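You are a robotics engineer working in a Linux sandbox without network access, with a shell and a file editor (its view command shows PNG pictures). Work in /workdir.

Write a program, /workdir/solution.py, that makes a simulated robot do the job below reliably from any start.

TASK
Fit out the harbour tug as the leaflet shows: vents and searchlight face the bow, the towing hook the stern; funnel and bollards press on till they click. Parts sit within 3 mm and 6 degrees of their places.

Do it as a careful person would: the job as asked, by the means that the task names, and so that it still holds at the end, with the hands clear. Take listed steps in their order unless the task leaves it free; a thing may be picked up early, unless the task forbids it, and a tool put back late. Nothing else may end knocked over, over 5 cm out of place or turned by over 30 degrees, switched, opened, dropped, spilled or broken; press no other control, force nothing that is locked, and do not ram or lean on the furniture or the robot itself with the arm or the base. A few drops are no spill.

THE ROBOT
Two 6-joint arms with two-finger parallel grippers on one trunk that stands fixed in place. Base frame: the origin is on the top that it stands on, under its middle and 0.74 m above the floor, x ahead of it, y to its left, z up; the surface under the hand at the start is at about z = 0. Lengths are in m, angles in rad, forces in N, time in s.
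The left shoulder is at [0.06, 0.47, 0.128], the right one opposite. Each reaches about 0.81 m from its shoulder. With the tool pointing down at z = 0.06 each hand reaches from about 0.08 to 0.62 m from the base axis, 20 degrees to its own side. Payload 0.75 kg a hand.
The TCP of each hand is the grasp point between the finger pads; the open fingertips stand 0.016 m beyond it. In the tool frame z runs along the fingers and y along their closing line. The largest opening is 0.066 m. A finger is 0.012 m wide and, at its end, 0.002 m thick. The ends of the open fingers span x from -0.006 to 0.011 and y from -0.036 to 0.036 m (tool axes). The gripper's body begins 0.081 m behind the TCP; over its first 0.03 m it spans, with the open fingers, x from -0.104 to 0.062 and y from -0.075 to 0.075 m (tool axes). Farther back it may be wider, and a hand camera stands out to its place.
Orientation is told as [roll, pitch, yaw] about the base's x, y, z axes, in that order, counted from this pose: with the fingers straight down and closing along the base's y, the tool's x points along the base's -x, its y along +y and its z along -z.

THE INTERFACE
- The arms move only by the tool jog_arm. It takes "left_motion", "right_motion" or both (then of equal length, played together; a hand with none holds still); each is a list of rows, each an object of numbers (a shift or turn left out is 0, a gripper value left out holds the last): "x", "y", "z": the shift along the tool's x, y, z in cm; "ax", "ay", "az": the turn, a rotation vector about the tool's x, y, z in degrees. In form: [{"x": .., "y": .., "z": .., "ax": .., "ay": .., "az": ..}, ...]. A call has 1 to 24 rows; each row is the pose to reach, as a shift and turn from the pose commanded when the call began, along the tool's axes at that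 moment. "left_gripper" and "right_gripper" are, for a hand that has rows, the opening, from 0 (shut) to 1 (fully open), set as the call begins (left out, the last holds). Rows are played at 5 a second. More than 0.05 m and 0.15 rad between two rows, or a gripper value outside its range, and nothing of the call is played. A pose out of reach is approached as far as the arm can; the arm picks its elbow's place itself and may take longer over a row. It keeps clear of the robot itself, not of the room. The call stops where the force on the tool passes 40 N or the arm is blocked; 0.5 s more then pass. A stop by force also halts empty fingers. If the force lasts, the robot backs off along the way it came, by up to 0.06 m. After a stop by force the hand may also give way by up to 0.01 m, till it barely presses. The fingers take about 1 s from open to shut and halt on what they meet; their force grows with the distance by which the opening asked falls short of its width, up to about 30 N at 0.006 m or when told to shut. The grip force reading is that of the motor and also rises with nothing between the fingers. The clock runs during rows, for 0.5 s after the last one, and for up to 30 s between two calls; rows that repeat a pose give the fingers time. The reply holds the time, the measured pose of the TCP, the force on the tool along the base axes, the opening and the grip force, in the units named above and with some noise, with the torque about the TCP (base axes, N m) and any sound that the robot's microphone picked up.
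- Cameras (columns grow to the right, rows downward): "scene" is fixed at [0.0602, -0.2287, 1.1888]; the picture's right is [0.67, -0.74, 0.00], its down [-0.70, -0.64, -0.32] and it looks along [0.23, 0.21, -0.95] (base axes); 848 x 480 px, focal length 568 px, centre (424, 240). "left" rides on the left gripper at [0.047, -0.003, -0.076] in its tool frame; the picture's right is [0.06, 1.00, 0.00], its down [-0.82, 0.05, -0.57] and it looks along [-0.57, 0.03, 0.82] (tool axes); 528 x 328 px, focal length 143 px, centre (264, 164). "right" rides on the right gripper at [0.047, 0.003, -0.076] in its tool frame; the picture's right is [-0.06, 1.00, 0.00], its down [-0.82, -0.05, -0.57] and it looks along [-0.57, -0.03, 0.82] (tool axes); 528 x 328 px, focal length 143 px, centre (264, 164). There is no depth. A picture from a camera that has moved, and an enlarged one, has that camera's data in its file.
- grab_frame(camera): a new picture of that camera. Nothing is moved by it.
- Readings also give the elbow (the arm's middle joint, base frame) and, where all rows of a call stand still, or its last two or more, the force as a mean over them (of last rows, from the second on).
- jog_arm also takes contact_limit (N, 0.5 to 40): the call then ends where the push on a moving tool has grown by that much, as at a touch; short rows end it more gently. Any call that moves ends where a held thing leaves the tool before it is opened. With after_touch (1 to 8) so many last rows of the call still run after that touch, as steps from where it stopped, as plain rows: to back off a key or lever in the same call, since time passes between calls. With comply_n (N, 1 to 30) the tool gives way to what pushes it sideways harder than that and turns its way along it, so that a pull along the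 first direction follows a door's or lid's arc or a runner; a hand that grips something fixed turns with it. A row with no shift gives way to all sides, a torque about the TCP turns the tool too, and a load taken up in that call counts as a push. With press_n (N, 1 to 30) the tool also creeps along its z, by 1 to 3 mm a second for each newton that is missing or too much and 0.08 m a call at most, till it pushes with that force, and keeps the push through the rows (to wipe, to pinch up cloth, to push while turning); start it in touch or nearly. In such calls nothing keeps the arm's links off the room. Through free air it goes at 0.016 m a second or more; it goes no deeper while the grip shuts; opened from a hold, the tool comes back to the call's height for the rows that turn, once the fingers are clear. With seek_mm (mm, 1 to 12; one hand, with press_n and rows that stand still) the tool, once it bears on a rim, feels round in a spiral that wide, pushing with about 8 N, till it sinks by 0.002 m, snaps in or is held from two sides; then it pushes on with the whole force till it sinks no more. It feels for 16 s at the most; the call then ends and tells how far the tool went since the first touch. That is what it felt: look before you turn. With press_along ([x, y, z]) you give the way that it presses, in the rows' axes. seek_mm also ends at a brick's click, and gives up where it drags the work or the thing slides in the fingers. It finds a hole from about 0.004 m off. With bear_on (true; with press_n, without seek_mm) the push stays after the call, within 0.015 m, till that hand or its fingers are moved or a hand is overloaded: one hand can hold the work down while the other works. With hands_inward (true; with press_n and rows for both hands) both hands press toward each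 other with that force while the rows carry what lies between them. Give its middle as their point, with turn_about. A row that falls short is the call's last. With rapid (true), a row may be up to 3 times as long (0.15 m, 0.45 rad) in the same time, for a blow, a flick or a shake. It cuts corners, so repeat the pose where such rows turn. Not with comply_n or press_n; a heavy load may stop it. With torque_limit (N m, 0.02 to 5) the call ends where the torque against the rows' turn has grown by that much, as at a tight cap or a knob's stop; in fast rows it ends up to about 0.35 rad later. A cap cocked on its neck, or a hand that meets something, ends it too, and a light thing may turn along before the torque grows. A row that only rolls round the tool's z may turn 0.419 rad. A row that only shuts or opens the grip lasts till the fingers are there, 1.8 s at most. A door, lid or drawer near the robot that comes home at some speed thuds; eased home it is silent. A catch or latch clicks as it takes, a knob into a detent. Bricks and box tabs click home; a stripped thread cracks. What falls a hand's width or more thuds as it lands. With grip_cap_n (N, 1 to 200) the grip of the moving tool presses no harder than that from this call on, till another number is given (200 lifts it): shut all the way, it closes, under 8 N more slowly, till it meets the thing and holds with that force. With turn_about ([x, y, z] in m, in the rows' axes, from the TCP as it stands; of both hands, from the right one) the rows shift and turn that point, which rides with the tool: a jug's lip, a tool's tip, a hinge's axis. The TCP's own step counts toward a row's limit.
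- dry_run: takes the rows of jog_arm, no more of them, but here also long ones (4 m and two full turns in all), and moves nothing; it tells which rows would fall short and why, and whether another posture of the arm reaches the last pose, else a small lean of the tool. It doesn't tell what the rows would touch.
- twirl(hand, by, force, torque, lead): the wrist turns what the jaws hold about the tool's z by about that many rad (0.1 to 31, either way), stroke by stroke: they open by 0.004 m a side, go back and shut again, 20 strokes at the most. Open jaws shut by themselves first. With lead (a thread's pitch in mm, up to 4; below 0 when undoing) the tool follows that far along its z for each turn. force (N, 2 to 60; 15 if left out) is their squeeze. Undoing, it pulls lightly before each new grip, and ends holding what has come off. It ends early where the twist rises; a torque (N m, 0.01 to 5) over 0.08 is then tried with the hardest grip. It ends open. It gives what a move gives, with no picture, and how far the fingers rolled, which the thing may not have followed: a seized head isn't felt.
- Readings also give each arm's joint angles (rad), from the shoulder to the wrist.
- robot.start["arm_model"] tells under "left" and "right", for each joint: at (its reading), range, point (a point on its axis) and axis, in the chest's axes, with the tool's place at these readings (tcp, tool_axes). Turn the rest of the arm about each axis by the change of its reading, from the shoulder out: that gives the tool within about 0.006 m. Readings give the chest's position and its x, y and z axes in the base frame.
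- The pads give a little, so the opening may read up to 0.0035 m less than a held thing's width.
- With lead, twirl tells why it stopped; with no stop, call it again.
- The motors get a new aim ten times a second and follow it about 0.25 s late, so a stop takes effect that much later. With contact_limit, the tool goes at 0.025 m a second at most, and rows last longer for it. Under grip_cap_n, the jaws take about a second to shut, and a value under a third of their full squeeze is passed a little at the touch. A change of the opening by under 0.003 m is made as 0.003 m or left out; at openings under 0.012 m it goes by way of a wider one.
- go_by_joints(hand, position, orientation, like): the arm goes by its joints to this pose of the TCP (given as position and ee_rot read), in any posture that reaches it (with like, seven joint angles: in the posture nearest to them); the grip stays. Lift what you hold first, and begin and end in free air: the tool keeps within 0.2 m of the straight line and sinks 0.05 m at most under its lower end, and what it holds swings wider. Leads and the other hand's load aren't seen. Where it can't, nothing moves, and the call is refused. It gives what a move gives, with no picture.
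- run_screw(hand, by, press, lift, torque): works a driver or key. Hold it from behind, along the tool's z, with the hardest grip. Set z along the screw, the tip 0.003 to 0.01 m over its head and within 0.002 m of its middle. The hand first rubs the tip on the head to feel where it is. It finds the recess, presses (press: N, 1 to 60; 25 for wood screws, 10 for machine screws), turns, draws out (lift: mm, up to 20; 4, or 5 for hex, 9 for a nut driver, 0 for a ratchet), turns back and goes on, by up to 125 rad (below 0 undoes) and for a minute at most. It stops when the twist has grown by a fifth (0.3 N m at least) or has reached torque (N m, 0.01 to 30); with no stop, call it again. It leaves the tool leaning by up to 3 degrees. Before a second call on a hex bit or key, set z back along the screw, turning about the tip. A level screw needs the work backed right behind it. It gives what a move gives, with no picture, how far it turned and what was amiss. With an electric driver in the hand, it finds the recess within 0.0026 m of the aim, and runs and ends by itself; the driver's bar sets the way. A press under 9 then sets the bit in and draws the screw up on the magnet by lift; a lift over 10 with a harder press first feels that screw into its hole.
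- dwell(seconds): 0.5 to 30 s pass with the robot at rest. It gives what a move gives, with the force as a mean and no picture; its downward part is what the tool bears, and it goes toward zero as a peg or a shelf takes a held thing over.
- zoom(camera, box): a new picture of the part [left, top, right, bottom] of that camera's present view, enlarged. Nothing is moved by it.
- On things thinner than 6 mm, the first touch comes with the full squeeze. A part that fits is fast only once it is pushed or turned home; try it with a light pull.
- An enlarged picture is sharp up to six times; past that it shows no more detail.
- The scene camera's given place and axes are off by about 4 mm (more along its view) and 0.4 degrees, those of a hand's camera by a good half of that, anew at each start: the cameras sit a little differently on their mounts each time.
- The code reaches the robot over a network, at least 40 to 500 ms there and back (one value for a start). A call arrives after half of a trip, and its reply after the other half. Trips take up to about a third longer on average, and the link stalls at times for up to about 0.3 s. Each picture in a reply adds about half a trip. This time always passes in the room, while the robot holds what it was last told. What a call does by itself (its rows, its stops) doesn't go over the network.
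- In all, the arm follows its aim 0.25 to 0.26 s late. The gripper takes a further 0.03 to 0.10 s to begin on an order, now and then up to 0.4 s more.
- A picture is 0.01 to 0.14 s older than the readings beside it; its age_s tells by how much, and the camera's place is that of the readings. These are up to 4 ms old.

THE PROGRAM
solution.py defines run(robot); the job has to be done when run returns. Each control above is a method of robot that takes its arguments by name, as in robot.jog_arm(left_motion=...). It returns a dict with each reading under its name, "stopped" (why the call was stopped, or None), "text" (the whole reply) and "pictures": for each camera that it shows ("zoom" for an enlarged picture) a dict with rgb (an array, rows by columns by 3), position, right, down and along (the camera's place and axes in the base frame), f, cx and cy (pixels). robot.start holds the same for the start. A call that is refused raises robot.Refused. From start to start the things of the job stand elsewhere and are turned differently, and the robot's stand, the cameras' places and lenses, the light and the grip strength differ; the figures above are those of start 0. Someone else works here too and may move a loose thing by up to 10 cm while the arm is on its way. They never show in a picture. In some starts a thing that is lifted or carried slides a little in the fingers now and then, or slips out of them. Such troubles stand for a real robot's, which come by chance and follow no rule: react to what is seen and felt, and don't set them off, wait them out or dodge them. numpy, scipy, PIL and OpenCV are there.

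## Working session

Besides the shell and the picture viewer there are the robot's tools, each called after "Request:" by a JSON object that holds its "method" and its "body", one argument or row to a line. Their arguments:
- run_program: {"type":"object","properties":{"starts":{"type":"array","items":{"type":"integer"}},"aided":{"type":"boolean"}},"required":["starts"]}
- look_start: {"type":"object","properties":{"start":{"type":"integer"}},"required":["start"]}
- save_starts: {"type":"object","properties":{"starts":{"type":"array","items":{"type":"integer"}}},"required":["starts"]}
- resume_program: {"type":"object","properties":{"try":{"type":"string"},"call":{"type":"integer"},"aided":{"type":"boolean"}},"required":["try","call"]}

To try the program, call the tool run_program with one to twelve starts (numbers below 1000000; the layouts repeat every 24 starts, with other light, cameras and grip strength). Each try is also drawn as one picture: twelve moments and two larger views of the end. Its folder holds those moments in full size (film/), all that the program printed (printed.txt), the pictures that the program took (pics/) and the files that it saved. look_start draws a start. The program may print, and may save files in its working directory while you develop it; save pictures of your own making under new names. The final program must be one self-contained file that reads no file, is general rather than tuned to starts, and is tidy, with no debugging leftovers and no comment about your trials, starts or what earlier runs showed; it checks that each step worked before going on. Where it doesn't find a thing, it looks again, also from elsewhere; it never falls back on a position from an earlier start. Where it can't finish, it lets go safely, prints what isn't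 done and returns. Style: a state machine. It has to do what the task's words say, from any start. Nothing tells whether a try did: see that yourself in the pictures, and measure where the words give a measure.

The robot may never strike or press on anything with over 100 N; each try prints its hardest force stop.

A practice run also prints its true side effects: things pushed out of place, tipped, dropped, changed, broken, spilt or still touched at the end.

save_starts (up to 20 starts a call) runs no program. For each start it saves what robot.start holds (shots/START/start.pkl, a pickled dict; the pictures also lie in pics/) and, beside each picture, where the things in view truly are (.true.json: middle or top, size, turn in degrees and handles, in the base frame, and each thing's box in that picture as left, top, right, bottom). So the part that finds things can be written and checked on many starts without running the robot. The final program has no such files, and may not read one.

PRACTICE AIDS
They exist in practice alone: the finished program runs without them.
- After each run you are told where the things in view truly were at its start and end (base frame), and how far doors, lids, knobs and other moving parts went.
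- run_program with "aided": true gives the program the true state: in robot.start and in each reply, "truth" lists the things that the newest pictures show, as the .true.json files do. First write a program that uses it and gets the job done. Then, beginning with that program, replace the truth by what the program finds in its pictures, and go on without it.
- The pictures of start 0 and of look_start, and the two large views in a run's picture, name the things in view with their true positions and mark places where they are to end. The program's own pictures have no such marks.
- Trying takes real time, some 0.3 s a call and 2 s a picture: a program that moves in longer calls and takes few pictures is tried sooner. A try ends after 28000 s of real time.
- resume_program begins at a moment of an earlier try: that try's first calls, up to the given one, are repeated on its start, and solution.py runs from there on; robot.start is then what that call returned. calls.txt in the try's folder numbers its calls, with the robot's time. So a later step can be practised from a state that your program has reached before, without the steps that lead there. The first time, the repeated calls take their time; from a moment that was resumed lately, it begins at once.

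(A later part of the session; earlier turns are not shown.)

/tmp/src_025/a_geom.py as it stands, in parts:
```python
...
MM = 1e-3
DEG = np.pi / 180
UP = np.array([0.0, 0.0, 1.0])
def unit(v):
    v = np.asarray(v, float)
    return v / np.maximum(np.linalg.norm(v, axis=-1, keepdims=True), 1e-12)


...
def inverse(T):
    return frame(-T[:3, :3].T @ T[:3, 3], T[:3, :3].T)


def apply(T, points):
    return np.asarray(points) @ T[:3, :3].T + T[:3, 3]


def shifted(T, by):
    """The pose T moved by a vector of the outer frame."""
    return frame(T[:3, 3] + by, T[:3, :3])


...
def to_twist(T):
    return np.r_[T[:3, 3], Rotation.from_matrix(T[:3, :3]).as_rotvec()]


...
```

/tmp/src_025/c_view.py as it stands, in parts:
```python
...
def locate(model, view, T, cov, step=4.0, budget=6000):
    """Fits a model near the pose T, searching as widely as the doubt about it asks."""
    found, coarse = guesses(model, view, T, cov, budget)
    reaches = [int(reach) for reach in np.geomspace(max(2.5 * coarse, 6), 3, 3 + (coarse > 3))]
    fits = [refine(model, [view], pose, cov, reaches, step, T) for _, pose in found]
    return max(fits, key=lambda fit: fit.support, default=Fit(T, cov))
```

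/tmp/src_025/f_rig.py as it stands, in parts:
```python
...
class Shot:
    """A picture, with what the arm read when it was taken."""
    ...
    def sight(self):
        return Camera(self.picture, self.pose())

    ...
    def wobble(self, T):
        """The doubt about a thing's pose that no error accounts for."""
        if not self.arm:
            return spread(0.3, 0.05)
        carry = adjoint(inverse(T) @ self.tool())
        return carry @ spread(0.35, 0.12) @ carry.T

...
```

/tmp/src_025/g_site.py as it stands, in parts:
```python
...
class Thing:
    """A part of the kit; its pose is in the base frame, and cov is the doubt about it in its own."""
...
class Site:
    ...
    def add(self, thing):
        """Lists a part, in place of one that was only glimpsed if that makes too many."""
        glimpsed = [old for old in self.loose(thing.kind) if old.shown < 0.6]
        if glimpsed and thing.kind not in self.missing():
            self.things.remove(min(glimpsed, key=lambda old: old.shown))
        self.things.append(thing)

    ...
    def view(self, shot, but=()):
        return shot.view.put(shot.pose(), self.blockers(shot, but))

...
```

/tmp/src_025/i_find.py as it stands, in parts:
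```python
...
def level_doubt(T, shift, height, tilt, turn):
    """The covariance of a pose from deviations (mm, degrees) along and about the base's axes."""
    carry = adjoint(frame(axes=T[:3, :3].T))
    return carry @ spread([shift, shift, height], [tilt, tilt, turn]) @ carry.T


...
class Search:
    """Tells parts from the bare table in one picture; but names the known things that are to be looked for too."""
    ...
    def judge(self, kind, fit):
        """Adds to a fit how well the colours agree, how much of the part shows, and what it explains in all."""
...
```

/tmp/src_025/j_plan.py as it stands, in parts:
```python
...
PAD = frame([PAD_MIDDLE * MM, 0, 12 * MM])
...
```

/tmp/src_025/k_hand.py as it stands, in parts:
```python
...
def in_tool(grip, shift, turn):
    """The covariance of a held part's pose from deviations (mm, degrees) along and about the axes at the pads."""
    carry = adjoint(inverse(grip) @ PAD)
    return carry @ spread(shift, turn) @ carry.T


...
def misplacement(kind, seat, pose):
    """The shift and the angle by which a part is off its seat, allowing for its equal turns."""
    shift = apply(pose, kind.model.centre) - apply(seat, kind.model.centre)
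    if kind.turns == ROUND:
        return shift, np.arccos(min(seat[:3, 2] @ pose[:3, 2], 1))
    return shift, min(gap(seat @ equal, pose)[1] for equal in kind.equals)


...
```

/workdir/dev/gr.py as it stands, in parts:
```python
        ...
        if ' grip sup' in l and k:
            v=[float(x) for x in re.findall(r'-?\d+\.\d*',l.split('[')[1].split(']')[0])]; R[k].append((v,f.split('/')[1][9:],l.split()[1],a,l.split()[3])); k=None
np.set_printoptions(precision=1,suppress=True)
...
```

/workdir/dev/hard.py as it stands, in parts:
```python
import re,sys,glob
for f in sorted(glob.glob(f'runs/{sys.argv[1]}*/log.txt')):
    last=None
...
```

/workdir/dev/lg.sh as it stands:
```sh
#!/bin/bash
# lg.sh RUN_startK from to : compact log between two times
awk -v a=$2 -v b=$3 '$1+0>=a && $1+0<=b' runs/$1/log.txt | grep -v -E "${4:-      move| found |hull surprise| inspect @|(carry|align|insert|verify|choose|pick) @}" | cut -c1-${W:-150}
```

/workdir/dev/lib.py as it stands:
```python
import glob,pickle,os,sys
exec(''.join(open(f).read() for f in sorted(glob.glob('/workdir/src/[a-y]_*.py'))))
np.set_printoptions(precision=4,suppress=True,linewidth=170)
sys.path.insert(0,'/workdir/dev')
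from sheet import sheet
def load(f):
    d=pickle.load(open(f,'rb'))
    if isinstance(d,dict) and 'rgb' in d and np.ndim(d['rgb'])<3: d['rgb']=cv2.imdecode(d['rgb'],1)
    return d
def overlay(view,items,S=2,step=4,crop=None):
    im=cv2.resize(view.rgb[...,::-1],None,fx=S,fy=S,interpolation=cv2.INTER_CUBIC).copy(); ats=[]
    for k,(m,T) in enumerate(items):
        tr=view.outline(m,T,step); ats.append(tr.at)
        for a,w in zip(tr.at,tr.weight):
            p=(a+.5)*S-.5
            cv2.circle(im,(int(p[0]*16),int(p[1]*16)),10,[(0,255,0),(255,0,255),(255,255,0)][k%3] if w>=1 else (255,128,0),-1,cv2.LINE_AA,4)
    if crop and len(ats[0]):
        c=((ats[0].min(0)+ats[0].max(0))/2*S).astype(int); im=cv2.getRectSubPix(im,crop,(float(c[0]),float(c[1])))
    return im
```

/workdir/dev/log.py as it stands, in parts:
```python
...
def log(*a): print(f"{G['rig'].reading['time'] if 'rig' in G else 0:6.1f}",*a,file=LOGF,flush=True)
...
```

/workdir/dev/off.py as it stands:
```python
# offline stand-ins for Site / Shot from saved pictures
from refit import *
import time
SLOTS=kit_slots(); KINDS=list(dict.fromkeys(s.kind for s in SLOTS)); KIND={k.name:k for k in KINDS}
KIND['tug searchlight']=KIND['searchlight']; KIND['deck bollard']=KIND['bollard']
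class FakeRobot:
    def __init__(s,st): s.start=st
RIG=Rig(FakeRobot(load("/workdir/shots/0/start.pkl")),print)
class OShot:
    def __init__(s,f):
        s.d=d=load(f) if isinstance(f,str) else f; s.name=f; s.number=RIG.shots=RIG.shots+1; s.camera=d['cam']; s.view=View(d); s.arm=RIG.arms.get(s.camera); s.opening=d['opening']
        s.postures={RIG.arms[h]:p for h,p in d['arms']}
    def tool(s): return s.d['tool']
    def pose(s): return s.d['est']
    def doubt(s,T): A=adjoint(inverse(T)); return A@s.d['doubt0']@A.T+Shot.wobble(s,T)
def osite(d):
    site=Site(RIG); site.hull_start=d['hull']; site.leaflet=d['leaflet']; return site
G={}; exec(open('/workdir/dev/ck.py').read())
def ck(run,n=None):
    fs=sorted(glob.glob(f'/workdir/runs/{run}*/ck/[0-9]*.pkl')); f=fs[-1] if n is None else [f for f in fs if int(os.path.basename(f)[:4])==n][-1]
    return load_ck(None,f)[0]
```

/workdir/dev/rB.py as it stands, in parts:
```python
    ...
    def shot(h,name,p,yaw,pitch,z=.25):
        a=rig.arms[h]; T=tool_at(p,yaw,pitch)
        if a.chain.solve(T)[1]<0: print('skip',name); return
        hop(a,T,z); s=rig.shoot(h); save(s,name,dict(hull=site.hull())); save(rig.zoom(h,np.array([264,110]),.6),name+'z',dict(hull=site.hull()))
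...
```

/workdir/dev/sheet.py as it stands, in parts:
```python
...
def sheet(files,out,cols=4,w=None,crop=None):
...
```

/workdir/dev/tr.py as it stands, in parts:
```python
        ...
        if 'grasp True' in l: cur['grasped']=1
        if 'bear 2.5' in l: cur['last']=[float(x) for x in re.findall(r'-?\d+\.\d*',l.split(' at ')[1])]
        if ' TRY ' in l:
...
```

```bash
cd /workdir && for a in "28 690 790" "29 672 740" "32 612 780" "33 500 560" "34 675 740"; do set -- $a; echo "== $1"; W=130 dev/lg.sh 025_start$1 $2 $3 'hull surprise|confirm|ground|move \[|bear|grip sup|TEXT|HEAR|click|seated|(carry|align|insert|verify|choose|pick|inspect|search_deck|plan_move|press|set_down|look_about|shove) @'; done
```

```text
== 28
 698.7 EVENT shove bollard
 715.1 EVENT look_about bollard
 715.1    #152 found bollard [108. 143.   6.] up-0.0 sh1.00 True
 715.1 approach @428 bollard left w12 [38d o15 c3.3 sk0|53d o15 c3.6] seat [108. 143.   6.]
 736.4    grasp True bollard w 13.5 of 12.0
 751.5    TRY bollard True 1 [ 1.2 -0.5  0.4  0.6 -0.  -0.4] rise 0.5 lean 55
 777.6 approach @466 anchor winch right w28 [0d o14 c0.0 sk0|0d o14 c0.0] seat [ 236. -116.   14.]
== 29
 679.3 EVENT shove bollard
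 700.3 EVENT look_about bollard
 700.3    #192 found bollard [105. 116.   7.] up-0.0 sh1.00 True
 700.3 approach @578 bollard left w12 [0d o14 c0.1 sk0|0d o14 c0.0] stage [105. 116.   7.]
 716.2    grasp True bollard w 12.9 of 12.0
 734.4 approach @597 bollard left w12 [52d o14 c3.4 sk0|38d o15 c1.9] seat [350. 360.   7.]
== 32
 618.8 EVENT shove bollard
 633.7 EVENT look_about bollard
 633.7    #174 found bollard [144. -38.   7.] up-0.0 sh1.00 True
 633.7 approach @527 bollard left w12 [0d o14 c0.0 sk0|0d o14 c0.0] stage [144. -38.   7.]
 656.1    grasp True bollard w 13.1 of 12.0
 673.0 approach @547 bollard left w12 [52d o14 c3.4 sk0|37d o15 c1.5] seat [ 30. 160.   7.]
 690.6    grasp True bollard w 13.4 of 12.0
 701.8    TRY bollard True 1 [ 0.2 -0.1  0.1 -0.2 -0.6 -0.2] rise 0.2 lean 38
 721.4 approach @583 bollard left w12 [17d o22 c6.6 sk20|8d o14 c0.2] stage [458.  40.   7.]
 743.4 EVENT    grasp False bollard w 0.0 of 12.0
 746.5 EVENT look_about bollard
 746.5    #190 found bollard [460.  33.   7.] up-0.0 sh1.00 True
 746.5 approach @599 bollard left w12 [21d o9 c7.4 sk0|15d o14 c0.6] stage [460.  33.   7.]
 761.6    grasp True bollard w 13.3 of 12.0
 775.3 approach @618 bollard left w12 [52d o15 c3.4 sk0|38d o10 c2.7] seat [190.  40.   7.]
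== 33
 506.2 EVENT shove bollard
 524.2 EVENT look_about bollard
 524.2    #192 found bollard [472.  -3.   8.] up0.0 sh1.00 True
 524.2 approach @362 engine casing left w58 [0d o8 c0.0 sk0|0d o8 c0.0] seat [365. 399.  22.]
 542.6    grasp True engine casing w 56.8 of 58.0
 552.0    TRY engine casing True 1 [-0.9  0.4 -1.  -0.4  0.   0.1] rise -0.7 lean 1
 556.3 approach @382 deckhouse right w58 [8d o8 c0.1 sk0|8d o8 c0.1] seat [ 424. -355.   25.]
== 34
 680.9 EVENT shove bollard
 703.6 EVENT look_about bollard
 703.6    #164 found bollard [114. -91.   7.] up-0.0 sh1.00 True
 703.6 approach @432 bollard left w12 [0d o14 c0.1 sk0|0d o14 c0.0] stage [114. -91.   7.]
 728.8    grasp True bollard w 13.3 of 12.0
```

```bash
cd /workdir && cat > dev/g1.py <<'EOF'
# offline: hypotheses of study_grip on every grip picture whose wide fit deviates
from off import *
import re,types
def full_site(d):
    site=osite(d); cur=None
    for name,pose,cov,slot,grip,mine in d['things']:
        t=Thing(KIND[name],pose,cov); t.slot=slot is not None; t.grip=grip; t.holder=grip is not None and RIG.arms.get(d['cam']); site.things.append(t)
        if mine: cur=t
    return site,cur
def grips(runs):
    for r in runs:
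        for f in sorted(glob.glob(f'runs/{r}*/log.txt')):
            first=False
            for l in open(f):
                if 'grasp True' in l: first=True
                m=re.search(r'#(\d+) grip (sup|None)',l)
                if m: yield os.path.dirname(f),int(m[1]),first; first=False
if __name__=='__main__':
    out=[]
    for run,n,first in grips(sys.argv[1:]):
        d=load(glob.glob(f'{run}/d/{n:03d}_*.pkl')[0]); site,thing=full_site(d); shot=OShot(d); shot.arm.load=thing
        search,T=Search(site,shot,[thing]),shot.tool()@thing.grip; R=[]
        for doubt in (((0.7, 0.4, 0.7), (1, 1.5, 1)), ((3, 0.6, 3), (2, 9, 2)), ((5, 1, 5), (6, 20, 6))):
            fit=search.judge(thing.kind,locate(thing.model,search.view,T,in_tool(thing.grip,*doubt),3.0,3000))
            t=to_twist(inverse(PAD)@inverse(shot.tool())@fit.pose@inverse(thing.grip)@PAD)*np.r_[[1e3]*3,[1/DEG]*3]
            R.append((fit.support,fit.traced,fit.tinted,fit.score,t))
        out.append((run[5:],n,first,thing.kind.name,R)); shot.arm.load=None
    pickle.dump(out,open('/tmp/g1.pkl','wb'))
EOF
time python3 dev/g1.py 025 024 && python3 - <<'EOF'
import pickle,numpy as np
np.set_printoptions(precision=1,suppress=True)
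out=pickle.load(open('/tmp/g1.pkl','rb')); print(len(out))
for run,n,first,k,R in out:
    a,b,c=R
    if abs(b[4][4]-a[4][4])>4 and b[0]>a[0]+.02 and b[1]>a[1]:
        print(run[:3],run[9:],n,'F' if first else ' ',k[:9],f'tight {a[0]:.2f} tr{a[1]:.0f} ti{a[2]:.2f} p{a[4][4]:.0f} | mid {b[0]:.2f} tr{b[1]:.0f} ti{b[2]:.2f}',b[4][[0,2,4]],f'| wide {c[0]:.2f} p{c[4][4]:.0f}')
EOF
```

```text
1672
025 24 159 F bollard tight 0.41 tr7 ti0.40 p2 | mid 0.87 tr44 ti0.43 [  2.6  -0.9 -12.7] | wide 0.87 p-13
025 24 185   towing po tight 0.62 tr27 ti0.33 p-0 | mid 0.65 tr29 ti0.27 [-0.8  1.5  5.9] | wide 0.64 p-4
025 27 137   bollard tight 0.61 tr23 ti0.03 p0 | mid 0.72 tr36 ti0.04 [ 0.  -1.  -5.8] | wide 0.71 p3
025 27 197 F funnel tight 0.40 tr33 ti0.59 p2 | mid 0.87 tr159 ti0.63 [ 1.9  3.4 -5.8] | wide 0.90 p-6
025 29 255 F funnel tight 0.57 tr60 ti0.37 p2 | mid 0.84 tr136 ti0.39 [-2.2  6.3 -2.3] | wide 0.87 p-2
025 29 280 F wheelhous tight 0.55 tr69 ti0.86 p5 | mid 0.73 tr118 ti0.88 [-0.4  4.4 -0.2] | wide 0.71 p-0
025 31 182   lifeboat tight 0.16 tr-26 ti0.65 p0 | mid 0.38 tr15 ti0.69 [ 1.7 -5.7 13.9] | wide 0.89 p-1
025 31 284 F mast tight 0.34 tr9 ti0.32 p-0 | mid 0.56 tr63 ti0.46 [0.4 0.2 4.5] | wide 0.47 p-0
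025 32 85   drive mot tight 0.71 tr75 ti0.10 p2 | mid 0.73 tr91 ti0.11 [ 0.6 -0.2  6.2] | wide 0.75 p6
025 33 162   ballast w tight 0.72 tr33 ti0.18 p-1 | mid 0.82 tr56 ti0.19 [-0.8  1.  -8.5] | wide 0.73 p-2
025 33 234 F bollard tight 0.68 tr32 ti0.56 p7 | mid 0.84 tr45 ti0.64 [ 1.2  2.9 11.9] | wide 0.84 p12
025 34 156   bollard tight 0.55 tr19 ti0.54 p-0 | mid 0.77 tr34 ti0.38 [-0.3 -0.9 -6.8] | wide 0.76 p-7
025 34 194 F towing po tight 0.67 tr27 ti0.15 p0 | mid 0.77 tr28 ti0.19 [ -2.    0.8 -15.8] | wide 0.73 p-4
025 34 303   searchlig tight 0.78 tr37 ti0.69 p-0 | mid 0.82 tr41 ti0.68 [ -0.2  -0.2 -18.7] | wide 0.83 p-5
025 35 185   lifeboat tight 0.62 tr73 ti0.32 p-1 | mid 0.64 tr78 ti0.32 [ 0.5  1.1 -8. ] | wide 0.66 p-4
024 1 173 F towing po tight 0.45 tr12 ti0.47 p2 | mid 0.70 tr33 ti0.63 [0.6 3.3 7.7] | wide 0.70 p8
024 10 127 F bollard tight 0.69 tr35 ti0.61 p-0 | mid 0.72 tr38 ti0.58 [ 0.8 -2.7  6.7] | wide 0.71 p25
024 10 170 F towing po tight 0.59 tr21 ti0.40 p0 | mid 0.73 tr26 ti0.40 [-1.3  3.2 -9.8] | wide 0.72 p-4
024 11 76   ballast w tight 0.76 tr43 ti0.22 p-1 | mid 0.83 tr54 ti0.21 [ -1.7   2.1 -12.2] | wide 0.76 p-3
024 4 107 F battery p tight 0.86 tr43 ti0.39 p-0 | mid 0.90 tr45 ti0.34 [-0.7 -0.4 -9.3] | wide 0.88 p8
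024 4 338   bollard tight 0.60 tr23 ti0.35 p-3 | mid 0.80 tr42 ti0.33 [ 0.7 -0.8 -8.1] | wide 0.80 p-8
024 5 132   bollard tight 0.66 tr20 ti0.04 p1 | mid 0.73 tr23 ti0.03 [ 1.8  0.5 15.4] | wide 0.69 p1
024 5 184 F towing po tight 0.73 tr35 ti0.41 p1 | mid 0.75 tr36 ti0.41 [0.9 0.9 7.4] | wide 0.75 p7
024 5 186   towing po tight 0.74 tr37 ti0.40 p1 | mid 0.77 tr41 ti0.45 [1.3 0.4 7.1] | wide 0.78 p7
024 8 113   battery p tight 0.63 tr44 ti0.71 p7 | mid 0.67 tr55 ti0.71 [-0.8 -3.4 -4.7] | wide 0.58 p-9
024 8 130   battery p tight 0.85 tr50 ti0.76 p-0 | mid 0.90 tr55 ti0.78 [-0.7  3.8  6.1] | wide 0.41 p-10
024 8 236   lifeboat tight 0.87 tr128 ti0.49 p-1 | mid 0.89 tr133 ti0.51 [-0.   0.6 -5.5] | wide 0.90 p-2
real	6m15.006s
user	10m24.177s
sys	0m2.618s
```

```bash
cd /workdir && cat > dev/v1.py <<'EOF'
# offline: the fits of study_seated on every verify picture
from g1 import *
def verifies(runs):
    for r in runs:
        for f in sorted(glob.glob(f'runs/{r}*/log.txt')):
            for l in open(f):
                m=re.search(r'#(\d+) seated (\w+)',l)
                if m: yield os.path.dirname(f),int(m[1]),m[2]=='True'
def setup(run,n):
    d=load(glob.glob(f'{run}/d/{n:03d}_*.pkl')[0]); site,thing=full_site(d); shot=OShot(d); shot.wobble=lambda T:Shot.wobble(shot,T); return d,site,thing,shot
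if __name__=='__main__':
    for run,n,ok in verifies(sys.argv[1:]):
        if ok: continue
        d,site,thing,shot=setup(run,n); search,kind,seat=Search(site,shot,[thing]),thing.kind,d['seat']; s=f'{run[5:8]} {run[14:]} {n} {kind.name[:9]}'
        for rise, doubt in ((0.0, (0.5, 0.3, 0.5, 2.0)), (0.4 * kind.entry, (1.5, 0.4 * kind.entry / MM, 4.0, 4.0))):
            pose = shifted(seat, rise * UP)
            fit = search.judge(kind, locate(kind.model, search.view, pose, level_doubt(pose, *doubt) + shot.wobble(pose), 3.0, 2500))
            shift,turn=misplacement(kind,seat,fit.pose); sight=unit(apply(seat,kind.model.centre)-shot.pose()[:3,3])
            s+=f' | {fit.support:.2f} tr{fit.traced:.0f} acr{np.linalg.norm(np.cross(shift,sight))*1e3:.1f} al{shift@sight*1e3:.1f} turn{turn/DEG:.1f}'
        print(s,f'slant {np.arccos(-sight[2])/DEG:.0f}')
EOF
python3 dev/v1.py 025; grep -n "def mast" -A12 src/d_things.py;  grep -n "def hull_model" -A42 src/d_things.py
```

```text
025 24 127 deckhouse | 0.88 tr401 acr2.1 al-0.9 turn0.5 | 0.88 tr403 acr2.2 al-1.2 turn0.6 slant 34
025 24 297 mast | 0.59 tr114 acr0.6 al-0.0 turn0.7 | 0.66 tr141 acr2.1 al-2.5 turn2.4 slant 34
025 24 299 mast | 0.52 tr77 acr0.7 al-0.2 turn4.1 | 0.56 tr101 acr2.0 al-4.9 turn2.6 slant 34
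025 27 275 mast | 0.62 tr124 acr1.4 al-0.5 turn0.5 | 0.69 tr152 acr2.7 al-1.0 turn1.9 slant 35
025 27 277 mast | 0.53 tr84 acr1.1 al-0.8 turn5.4 | 0.59 tr111 acr2.6 al-5.4 turn3.1 slant 34
025 27 279 mast | 0.62 tr110 acr2.1 al-0.7 turn1.6 | 0.66 tr132 acr2.3 al-3.3 turn2.4 slant 35
025 29 104 drive mot | 0.70 tr124 acr0.6 al-0.3 turn0.5 | 0.81 tr157 acr0.3 al-0.3 turn10.6 slant 35
025 29 106 drive mot | 0.62 tr97 acr0.6 al-0.8 turn0.2 | 0.72 tr132 acr0.9 al-1.3 turn8.5 slant 34
025 29 108 drive mot | 0.63 tr102 acr0.6 al-0.8 turn0.6 | 0.72 tr129 acr0.3 al-1.4 turn10.2 slant 34
025 29 319 towing po | 0.59 tr29 acr2.0 al-0.6 turn1.5 | 0.66 tr42 acr2.0 al-1.6 turn2.1 slant 35
025 31 258 wheelhous | 0.80 tr121 acr1.9 al0.0 turn0.3 | 0.80 tr122 acr1.9 al-0.0 turn0.5 slant 3
025 33 380 mast | 0.53 tr88 acr1.5 al-0.3 turn0.8 | 0.62 tr122 acr2.4 al-1.8 turn1.8 slant 34
025 34 208 towing po | 0.32 tr2 acr1.9 al-0.2 turn0.7 | 0.34 tr4 acr3.1 al-4.4 turn11.6 slant 2
025 34 210 towing po | 0.19 tr-12 acr1.8 al-0.1 turn0.7 | 0.28 tr-2 acr1.1 al-0.5 turn8.8 slant 35
025 34 212 towing po | 0.19 tr-14 acr0.6 al-0.2 turn0.2 | 0.21 tr-11 acr0.6 al-2.7 turn1.7 slant 34
025 35 97 drive mot | 0.63 tr106 acr0.4 al-0.9 turn0.9 | 0.66 tr127 acr0.4 al-1.4 turn2.6 slant 34
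025 35 99 drive mot | 0.69 tr136 acr0.2 al-0.3 turn0.5 | 0.75 tr140 acr0.5 al-0.4 turn6.8 slant 33
131:def mast(foot=18, height=16, thick=7.5, thin=5.5, yard=101.7, yard_length=44, spar=2.7, ball=7.6, top=131):
132-    round_off = [(top + ball / 2 * (np.sin(a) - 1), ball * np.cos(a)) for a in np.linspace(-1.3, 1.3, 5)]
133-    return Model([block(foot, foot, 0, height, "white", 1),
134-                  turned([(height, thick), (top - 0.8 * ball, thin)], "pine", sides=12, crease=0),
135-                  turned([(-yard_length / 2, spar), (yard_length / 2, spar)], "pine", place=along_y(yard), sides=12, crease=0),
136-                  turned(round_off, "brass", sides=12, crease=0)])
137-
138-
139-def anchor_winch(length=22, width=32, height=11, rounding=1, axle=19.3, cheek=18.5, outer=14, inner=11, drum=12):
140-    return Model([block(length, width, 0, height, "fir", rounding),
141-                  turned([(-inner, drum), (inner, drum)], "rope", place=along_y(axle))]
142-                 + [turned([(side * inner, cheek), (side * outer, cheek)], "fir", place=along_y(axle), crease=0.3)
143-                    for side in (1, -1)])
36:def hull_model():
37-    """The hull on its stand: x runs to the bow, from between the hatches; z runs up from the table."""
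38-    stations = np.arange(23)
39-    x = 8 - 220 * np.cos(np.pi * stations / 22)
40-    y = [0, 12.84, 24.88, 36, 45.79, 54, 60.41, 64.97, 67.89, 69.41, 69.9, 69.9, 69.69, 68.09, 64.74, 59.3, 51.99,
41-         43.14, 33.12, 23.07, 13.26, 5.18, 0]
42-    z = DECK + np.interp(stations, [0, 12, 13, 14, 15, 16, 17, 18, 19, 22],
43-                         [6.94, 7.38, 8.15, 9.52, 11.2, 13.17, 15.29, 17.62, 19.12, 22.03])
44-    half = np.c_[x, y, z]
45-    outer = np.r_[half, half[-2:0:-1] * [1, -1, 1]]
46-    faces, corners = (unit(np.cross(UP, np.roll(outer, -1, 0) - np.roll(outer, k, 0))) for k in (0, 1))
47-    inner = outer - 3.15 * corners
48-    lines = [drawn_lines(inner, UP, tone=(0, 0, 1)), drawn_lines(outer, UP, faces, crease=0, tone=[-0.33] * 3)]
49-    lines += [drawn_lines(oblong(DECK, 93, 59, side * 50.5), UP, tone=(-1, 0, 0.6)) for side in (1, -1)]
50-    fittings = [pin(6, DECK, 8, x, side * y) for x, y in ((-157, 37), (130, 40)) for side in (1, -1)]
51-    fittings += [stud(length, width, DECK, 8, x)
52-                 for x, length, width in ((-167, 22, 6), (-111, 6, 6), (118, 6, 6), (163, 8, 18))]
53-    plan = outer[:, :2]
54-    rail = [prism(np.r_[plan[[k - 1, k]], inner[[k, k - 1], :2]], DECK, outer[[k - 1, k, k, k - 1], 2])
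55-            for k in range(len(outer))]
56-    deck = [prism(clipped(plan + 2 * corners[:, :2], low, high), BAY_FLOOR, DECK) for low, high in (
57-        ((-300, -99), (-97, 99)), ((97, -99), (300, 99)), ((-97, 29.5), (97, 99)), ((-97, -99), (97, -29.5)),
58-        ((-4, -30), (4, 30)))]
59-    body = Solid([np.c_[plan[::2] * scale, np.full(22, z)] for z, scale in (
60-        (12, (0.72, 0.45)), (25, (0.85, 0.73)), (45, (0.96, 0.97)), (BAY_FLOOR, (1.0, 1.05)))])
61-    return Model(fittings, lines, rail + deck + [body, block(296, 96, 0, 8, x=4), block(350, 30, 0, 20, x=4)])
62-
63-
64-def clipped(outline, low, high):
65-    """The part of a convex outline that lies within a box."""
66-    box = np.float32([low, (high[0], low[1]), high, (low[0], high[1])])
67-    return cv2.intersectConvexConvex(np.float32(outline), box)[1][:, 0].astype(float)
68-
69-
70-def leaflet_model():
71-    """The leaflet on its prop, from the middle of its lower edge; x runs away from the reader."""
72-    lean = frame(axes=rot_y(-60 * DEG))
73-    return Model([block(299, 423, -1.5, 0, x=149.5, place=lean)], bulk=[block(190, 423, 0, 3, x=98)])
74-
75-
76-def ballast_weight(length=33.9, width=25.8, height=22, rounding=1):
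77-    return Model([block(length, width, 0, height, "lead", rounding)])
78-
```

```bash
cd /workdir && ls runs/025_start25/film | head -20; python3 -c "
import json;d=json.load(open('shots/0/pics/000_scene.true.json')) if __import__('os').path.exists('shots/0/pics/000_scene.true.json') else None;print(d and json.dumps(d)[:900])"; ls shots/0 shots/0/pics | head
```

```text
00_0s.png
01_46s.png
02_73s.png
03_121s.png
04_170s.png
05_280s.png
06_387s.png
07_563s.png
08_662s.png
09_815s.png
10_957s.png
11_1124s.png
{"time_s": 0.0, "things": [{"name": "ballast weight", "centre": [0.018, 0.192, 0.011], "size": [0.034, 0.026, 0.022], "yaw": -165.0, "tilt": 0, "foot_top_z": [0.0, 0.022], "box": [250, 288, 271, 309]}, {"name": "drive motor", "centre": [0.306, 0.299, 0.014], "size": [0.035, 0.022, 0.028], "yaw": -124.0, "tilt": 0, "foot_top_z": [0.0, 0.028], "box": [315, 165, 328, 184]}, {"name": "battery pack", "centre": [0.329, -0.242, 0.013], "size": [0.035, 0.019, 0.026], "yaw": 24.0, "tilt": 0, "foot_top_z": [0.0, 0.026]}, {"name": "radio receiver", "centre": [0.201, 0.097, 0.011], "size": [0.028, 0.022, 0.021], "yaw": -62.0, "tilt": 0, "foot_top_z": [0.0, 0.021], "box": [345, 258, 361, 272]}, {"name": "engine casing", "centre": [0.361, 0.419, 0.023], "size": [0.092, 0.058, 0.046], "yaw": 109.0, "tilt": 0, "foot_top_z": [0.0, 0.046], "box": [276, 106, 321, 145]}, {"name": "cowl vent", "centre": [0.0
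shots/0:
pics
start.pkl

shots/0/pics:
000_left.json
000_left.png
000_left.true.json
000_right.json
000_right.png
```

View /workdir/runs/025_start25/film.png

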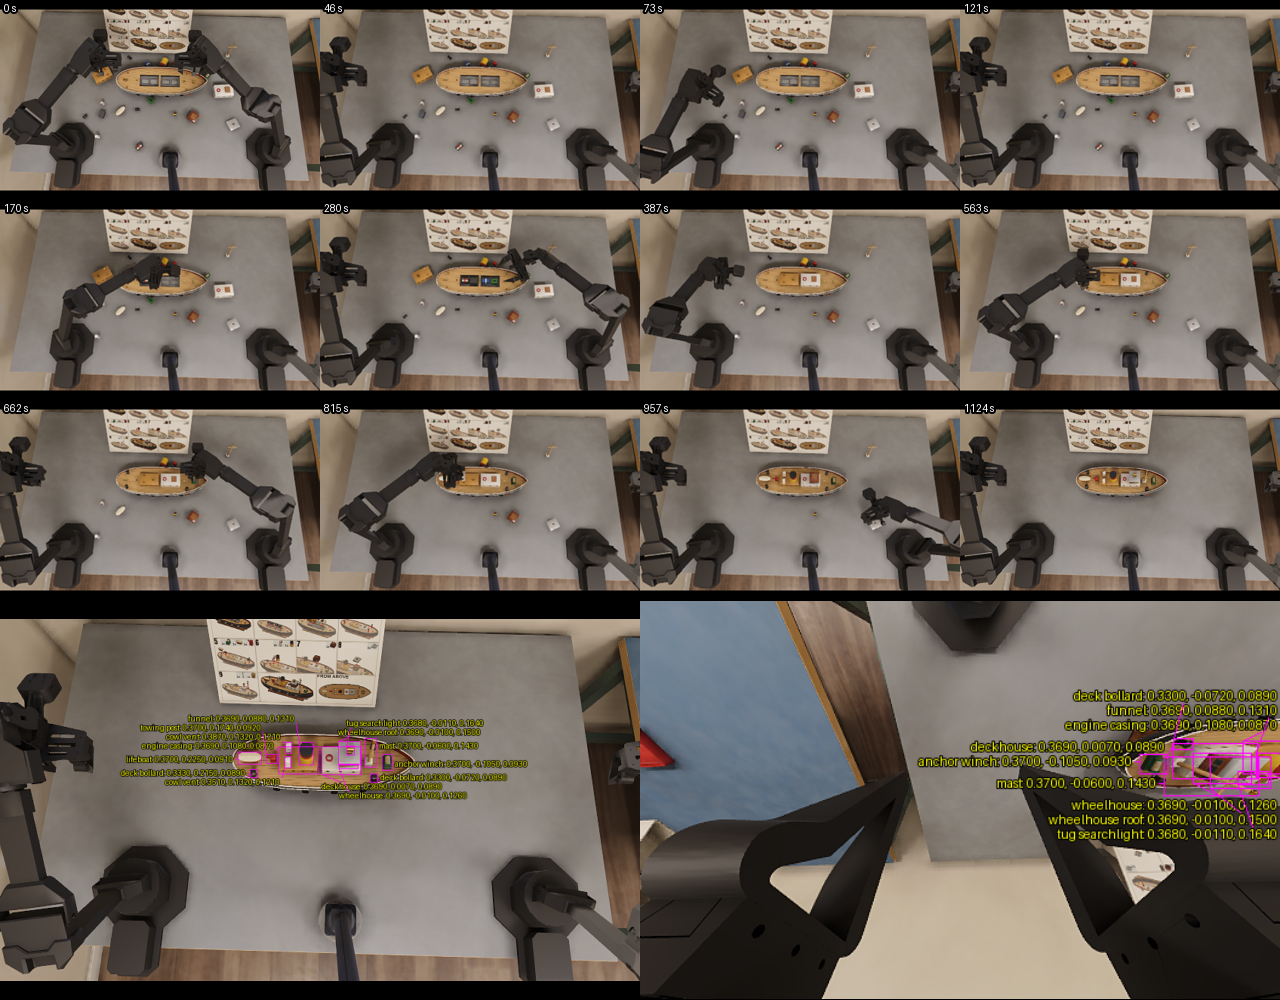

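```bash
cd /workdir && cat > dev/b1.py <<'EOF'
# b1.py RUN: mean offsets (radial outward, tangential) at first touch, bottom, after grip look, and seen after release
import re,sys,glob,collections,numpy as np
np.set_printoptions(precision=2,suppress=True)
R=collections.defaultdict(list); num=lambda s:np.array([float(x) for x in re.findall(r'-?\d+\.\d*',s)])
for f in sorted(glob.glob(f'runs/{sys.argv[1]}*/log.txt')):
    cur={}
    for l in open(f):
        if 'approach @' in l: cur={'side':'left' if ' left ' in l else 'right'}
        if 'bear 2.5' in l: cur['a']=num(l.split(' at ')[1])[:2]
        elif re.search(r'bear [\d.]+ left .* at',l): cur['b']=num(l.split(' at ')[1])[:2]
        m=re.search(r'TRY (.*) True \d+ (\[.*\])',l)
        if m: cur['k']=m[1]; cur['c']=num(m[2])[:2]
        if ' ground ' in l: cur['g1' if 'k' in cur else 'g0']=num(l.split('ground')[1])[:2]
        if 'seated True' in l and 'k' in cur and 'done' not in cur:
            cur['done']=1; R[cur['k'],cur['side']].append([cur['g0'],cur['a'],cur['b'],cur['c'],cur['g1'],num(l[l.rindex('['):])[:2]])
for k,v in R.items():
    if len(v)>4: m=np.mean(v,0); print(f'{k[0][:12]:12} {k[1]:5} {len(v):2}',*[f'{n}{x}' for n,x in zip(('g0','touch','bottom','look','g1','seen'),m)])
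EOF
python3 dev/b1.py 025
```

```text
drive motor  left  12 g0[-0.12  0.08] touch[-0.07  0.03] bottom[-0.06 -0.  ] look[0.04 0.06] g1[ 0.13 -0.19] seen[-0.07  0.27]
ballast weig left   9 g0[-0.09  0.1 ] touch[-0.01  0.07] bottom[-0.12  0.06] look[-0.06  0.24] g1[ 0.07 -0.17] seen[-0.08 -0.22]
battery pack right 11 g0[-0.09 -0.06] touch[-0.1  -0.08] bottom[-0.14 -0.05] look[-0.26 -0.07] g1[0.   0.14] seen[-0.22 -0.03]
engine casin left  12 g0[ 0.07 -0.03] touch[-0.58  0.33] bottom[-0.63  0.33] look[-0.49  0.04] g1[ 0.05 -0.14] seen[-0.54  0.43]
deckhouse    right 11 g0[-0.22 -0.08] touch[-0.52 -0.49] bottom[-0.45 -0.46] look[-0.46 -0.35] g1[0.09 0.02] seen[-0.52 -0.44]
bollard      left  23 g0[-0.11  0.03] touch[-0.15  0.07] bottom[ 0.13 -0.14] look[ 0.21 -0.14] g1[-0.03 -0.16] seen[ 0.1  -0.12]
bollard      right 25 g0[-0.07 -0.02] touch[-0.04 -0.08] bottom[0.06 0.14] look[-0.16  0.04] g1[0.01 0.07] seen[-0.04  0.15]
anchor winch right 12 g0[-0.12 -0.13] touch[-0.08 -0.39] bottom[-0.1  -0.36] look[-0.09 -0.14] g1[0.08 0.12] seen[-0.17 -0.38]
lifeboat     left  12 g0[-0.31  0.22] touch[-0.29  0.33] bottom[-0.2   0.23] look[-0.18  0.02] g1[ 0.1  -0.18] seen[-0.25  0.4 ]
towing post  left  12 g0[-0.06  0.07] touch[-0.35  0.13] bottom[-0.33  0.26] look[-0.26  0.53] g1[ 0.12 -0.13] seen[-0.2   0.23]
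cowl vent    left  22 g0[-0.3  0.8] touch[-0.31  0.19] bottom[-0.37  0.25] look[-0.33  0.31] g1[0.17 0.4 ] seen[-0.35  0.4 ]
funnel       left  12 g0[ 0.37 -0.02] touch[-0.21  0.42] bottom[-0.02  0.23] look[-0.12  0.38] g1[0.17 0.03] seen[ 0.11 -0.08]
wheelhouse   right 11 g0[-0.2  -0.45] touch[-0.32 -0.22] bottom[-0.25 -0.26] look[-0.32 -0.32] g1[-0.06 -0.44] seen[-0.34 -0.25]
wheelhouse r right 12 g0[-0.05 -0.1 ] touch[-0.28 -0.55] bottom[-0.27 -0.61] look[-0.24 -0.61] g1[ 0.07 -0.01] seen[-0.32 -0.66]
searchlight  right 12 g0[-0.34 -1.  ] touch[-0.45 -0.67] bottom[-0.82 -1.09] look[-0.75 -1.23] g1[-0.53 -0.96] seen[-0.18 -0.61]
mast         right 13 g0[ 0.19 -0.07] touch[-0.18 -0.33] bottom[-0.2  -0.44] look[-0.38 -0.25] g1[0.08 0.22] seen[-0.16 -0.38]
radio receiv right  9 g0[-0.07  0.04] touch[-0.31 -0.31] bottom[-0.42 -0.47] look[-0.18 -0.33] g1[0.09 0.02] seen[-0.08 -0.04]
```

```bash
cd /workdir && cat > dev/v2.py <<'EOF'
from v1 import *
ims=[]
for a in sys.argv[1:]:
    run,n=a.split(':'); d,site,thing,shot=setup('runs/'+run,int(n)); v=site.view(shot,[thing])
    im=overlay(v,[(thing.model,d['seat'])],2,5); cv2.putText(im,a,(3,24),0,.8,(0,255,255),2); ims.append(im)
sheet(ims,'t1.png',2,800)
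EOF
python3 dev/v2.py 025_start24:297 025_start27:275 025_start27:277 025_start33:380
```

```text
(no output)
```

View /workdir/t1.png

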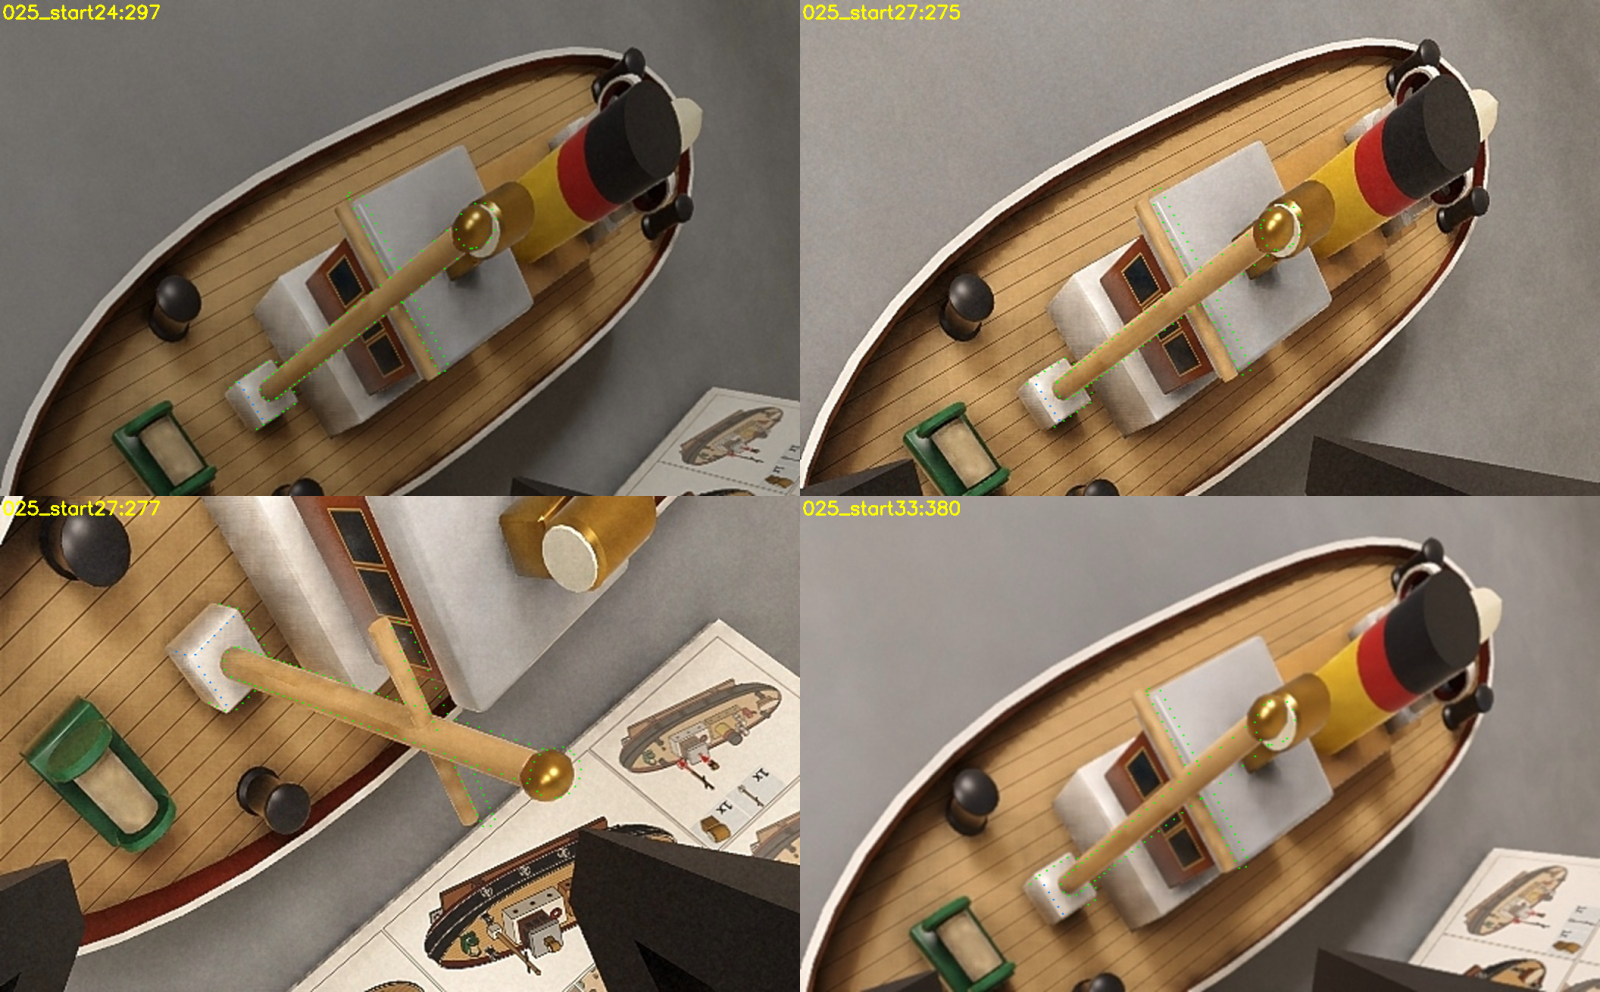

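```bash
cd /workdir && cat dev/refit2.py dev/bundle.py dev/kinds0.py | cut -c1-260; python3 - <<'EOF'
import json,glob
S={}
for f in glob.glob('/workdir/shots/*/pics/*.true.json'):
    for t in json.load(open(f))['things']:
        if t['tilt']==0 or t['name'] in('funnel','deck bollard'): S.setdefault(t['name'],set()).add((tuple(t['size']),tuple(t['foot_top_z'])))
for k,v in S.items(): print(k,list(v)[:3])
EOF
```

```text
# refit2.py "RUNGLOB ..." kind-substring : refits a model's sizes from approach / in-hand / seated pictures of runs
from off import *
FUNC={'drive motor':drive_motor,'ballast weight':ballast_weight,'battery pack':battery_pack,'radio receiver':radio_receiver,'engine casing':engine_casing,'deckhouse':deckhouse,'bollard':bollard,'anchor winch':anchor_winch,'lifeboat':lifeboat,'towing post':towi
def gather2(runs,name,most=60):
    m=KIND[name].model; fs=[]
    for r in runs.split():
        for run in sorted(glob.glob(f'runs/{r}*_start*' if 'start' not in r else f'runs/{r}')):
            txt=open(run+'/log.txt').read().split('\n'); cur=None; k=0
            for l in txt:
                w=l.split()
                if len(w)>3 and w[1]=='approach': cur=name if l.split(w[2])[1].strip().rsplit(' w',1)[0].startswith(name+' left') or l.split(w[2])[1].strip().startswith(name+' right') else None; k=0
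                if cur and len(w)>3 and any(x.startswith('#') for x in w[1:3]):
                    i=[j for j,x in enumerate(w[:3]) if x.startswith('#')][0]
                    if w[i+1] in('grip','seated') or w[i+1]=='confirm' and f'confirm {name} sup' in l:
                        k+=w[i+1]=='grip'
                        if w[i+1]!='grip' or k<3: fs+=glob.glob(f'{run}/d/{int(w[i][1:]):03d}_*.pkl')
    fs=sorted(set(fs)); obs=[]
    for f in fs[::len(fs)//most+1]:
        d=load(f); me=[t for t in d['things'] if t[5]]
        if not me or me[0][0]!=name: continue
        me=me[0]; v=dview(f,[x for t in d['things'] if not t[5] and t[4] is None for x in KIND[t[0]].model.placed(t[1])])
        if me[4] is not None: T=d['tool']@me[4]; cov=in_tool(me[4],(2,.3,2),(1,4,1)); how='hand'
        else: T=me[1]; cov=flat(T,2,.7,.4,3); how='seat' if me[3] is not None else 'table'
        r=locate(m,v,T,cov,3,3000)
        if r.support>.35 and r.count>40: obs.append(dict(views=[v],T=r.pose,prior=T,cov=cov,min=.3,how=how,sup=r.support))
    return obs
def stats(obs): return ' '.join(f"{h}:{sum(o['how']==h for o in obs)}x{np.round(np.percentile([o['sup'] for o in obs if o['how']==h] or [0],[10,50]),2)}" for h in('table','hand','seat'))
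if __name__=='__main__':
    ims=[]
    for name in FUNC:
        if not any(a==name or a in name.split()[-1] for a in sys.argv[2:]): continue
        F=FUNC[name]; p={k:float(v.default) for k,v in inspect.signature(F).parameters.items()}; b=lambda q:F(**q); obs=gather2(sys.argv[1],name)
        if not obs: continue
        print(name,'before',stats(obs)); p0=dict(p); free=[k for k in p if k not in os.environ.get('FIX','').split()]
        for reach in (7,5,3): p,sd=bundle(b,p,free,obs,2,reach,verbose=False,psig={k:.7 for k in p})
        print('   after',stats(obs),', '.join(f'{k}={v:.1f}'+(f'({v-p0[k]:+.1f})' if abs(v-p0[k])>.25 else '') for k,v in p.items())); m=b(p)
        obs.sort(key=lambda o:o['sup']); N=int(os.environ.get('N',6))
        ims+=[overlay(o['views'][0],[(m,o['T'])],1,5,(300,300)) for o in obs[::max(len(obs)//N,1)][:N]]
    sheet(ims,'t1.png',6,None if len(ims)<25 else 240)
from lib import *
def bundle(build,p,free,obs,iters=5,reach=4,psig=None,step=3,verbose=True):
    """obs: list of dict(views, T, cov, prior). Fits params and poses. A view may carry .arg for build."""
    p=dict(p); p0=dict(p); free=list(free); n=len(free)
    for it in range(iters):
        cache={}
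        def models(v):
            a=getattr(v,'arg',None)
            if a not in cache:
                b=(lambda q:build(q)) if a is None else (lambda q:build(q,a))
                cache[a]=(b(p),[b({**p,k:p[k]+.05}) for k in free])
            return cache[a]
        Hs=np.diag([1/(psig or {}).get(k,3.)**2 for k in free]); g=Hs@np.array([p0[k]-p[k] for k in free]); sup=[]; res=[]
        for o in obs:
            if not hasattr(o['views'][0],'arg'):
                f=refine(models(o['views'][0])[0],o['views'],o['T'],o['cov'],(reach,3),step,prior=o.get('prior')); o['T']=f.pose; o['sup']=f.support; sup.append(f.support)
                if f.support<o.get('min',0.45): continue
            Js=[];Ks=[];ds=[];ws=[]
            for v in o['views']:
                m,ms=models(v); tr=v.outline(m,o['T'],step)
                if len(tr.at)<4: continue
                eye=inverse(tr.local)[:3,3]; off,st=v.crossings(tr,reach); wd=max(reach/3,.9)
                lk=st*np.exp(-.5*(off/wd)**2); tot=lk.sum(1); ds.append((lk*off).sum(1)/np.maximum(tot,1e-9)); ws.append(tr.weight*tot/(tot+.2))
                Js.append(v.jacobian(tr)); Ks.append(np.array([((v.pixels(apply(tr.local,mm.edge_points(eye,tr.index,tr.share)[0]))-tr.at)*tr.normal).sum(1)/.05 for mm in ms]).T)
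            if not Js: continue
            J,K,d,w=map(np.concatenate,(Js,Ks,ds,ws)); w=w*.25; res.append(np.sqrt((w*d*d).sum()/max(w.sum(),1e-9)))
            S=np.linalg.inv(o['cov']); away=to_twist(inverse(o.get('prior',o['T']))@o['T'])
            A=(J.T*w)@J+S; B=(J.T*w)@K; X=np.linalg.solve(A,np.c_[B,(J.T*w)@d-S@away])
            Hs+=(K.T*w)@K-B.T@X[:,:n]; g+=(K.T*w)@d-B.T@X[:,n]; o['X']=X
        dp=np.linalg.solve(Hs,g)
        for k,x in zip(free,dp): p[k]+=x
        for o in obs:
            if 'X' in o: X=o.pop('X'); o['T']=o['T']@from_twist(X[:,n]-X[:,:n]@dp)
        if verbose and (verbose>1 or it==iters-1): print(it,'sup',np.round([np.min(sup or [0]),np.mean(sup or [0])],3),'rms',np.round(np.mean(res),3),'step',np.abs(dp).max().round(2))
    return p,dict(zip(free,np.sqrt(np.diag(np.linalg.inv(Hs)))))
def show(p): print({k:round(float(v),2) for k,v in p.items()})
import json
BUILD={'ballast weight':ballast_weight,'battery pack':battery_pack,'radio receiver':radio_receiver,'drive motor':drive_motor,'engine casing':engine_casing,'deckhouse':deckhouse,'wheelhouse':wheelhouse,'wheelhouse roof':wheelhouse_roof,'tug searchlight':searchl
MODELS={k:b() for k,b in BUILD.items()}
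def truth(i): return json.load(open(f'/workdir/shots/{i}/pics/000_scene.true.json'))['things']
def true_pose(o,m,flip=0):
    R=rot_z(o['yaw']*DEG+flip*np.pi)
    if o['tilt']>45: R=R@rot_y(np.pi/2)
    return frame(np.array(o['centre'])-R@m.centre,R)
ballast weight [((0.034, 0.026, 0.022), (0.0, 0.022))]
drive motor [((0.035, 0.022, 0.028), (0.0, 0.028))]
battery pack [((0.035, 0.019, 0.026), (0.0, 0.026))]
radio receiver [((0.028, 0.022, 0.021), (0.0, 0.021))]
engine casing [((0.092, 0.058, 0.046), (0.0, 0.046))]
cowl vent [((0.015, 0.017, 0.042), (0.0, 0.043))]
deckhouse [((0.092, 0.058, 0.05), (0.0, 0.05))]
wheelhouse [((0.044, 0.046, 0.039), (0.0, 0.039))]
wheelhouse roof [((0.05, 0.054, 0.019), (0.0, 0.019))]
tug searchlight [((0.015, 0.015, 0.027), (0.0, 0.027))]
mast [((0.018, 0.044, 0.131), (0.0, 0.131))]
anchor winch [((0.022, 0.032, 0.029), (0.0, 0.029))]
towing post [((0.024, 0.014, 0.028), (0.0, 0.028))]
lifeboat [((0.056, 0.025, 0.026), (0.0, 0.026))]
funnel [((0.032, 0.032, 0.062), (0.0, 0.032))]
deck bollard [((0.015, 0.015, 0.022), (0.0, 0.015))]
```

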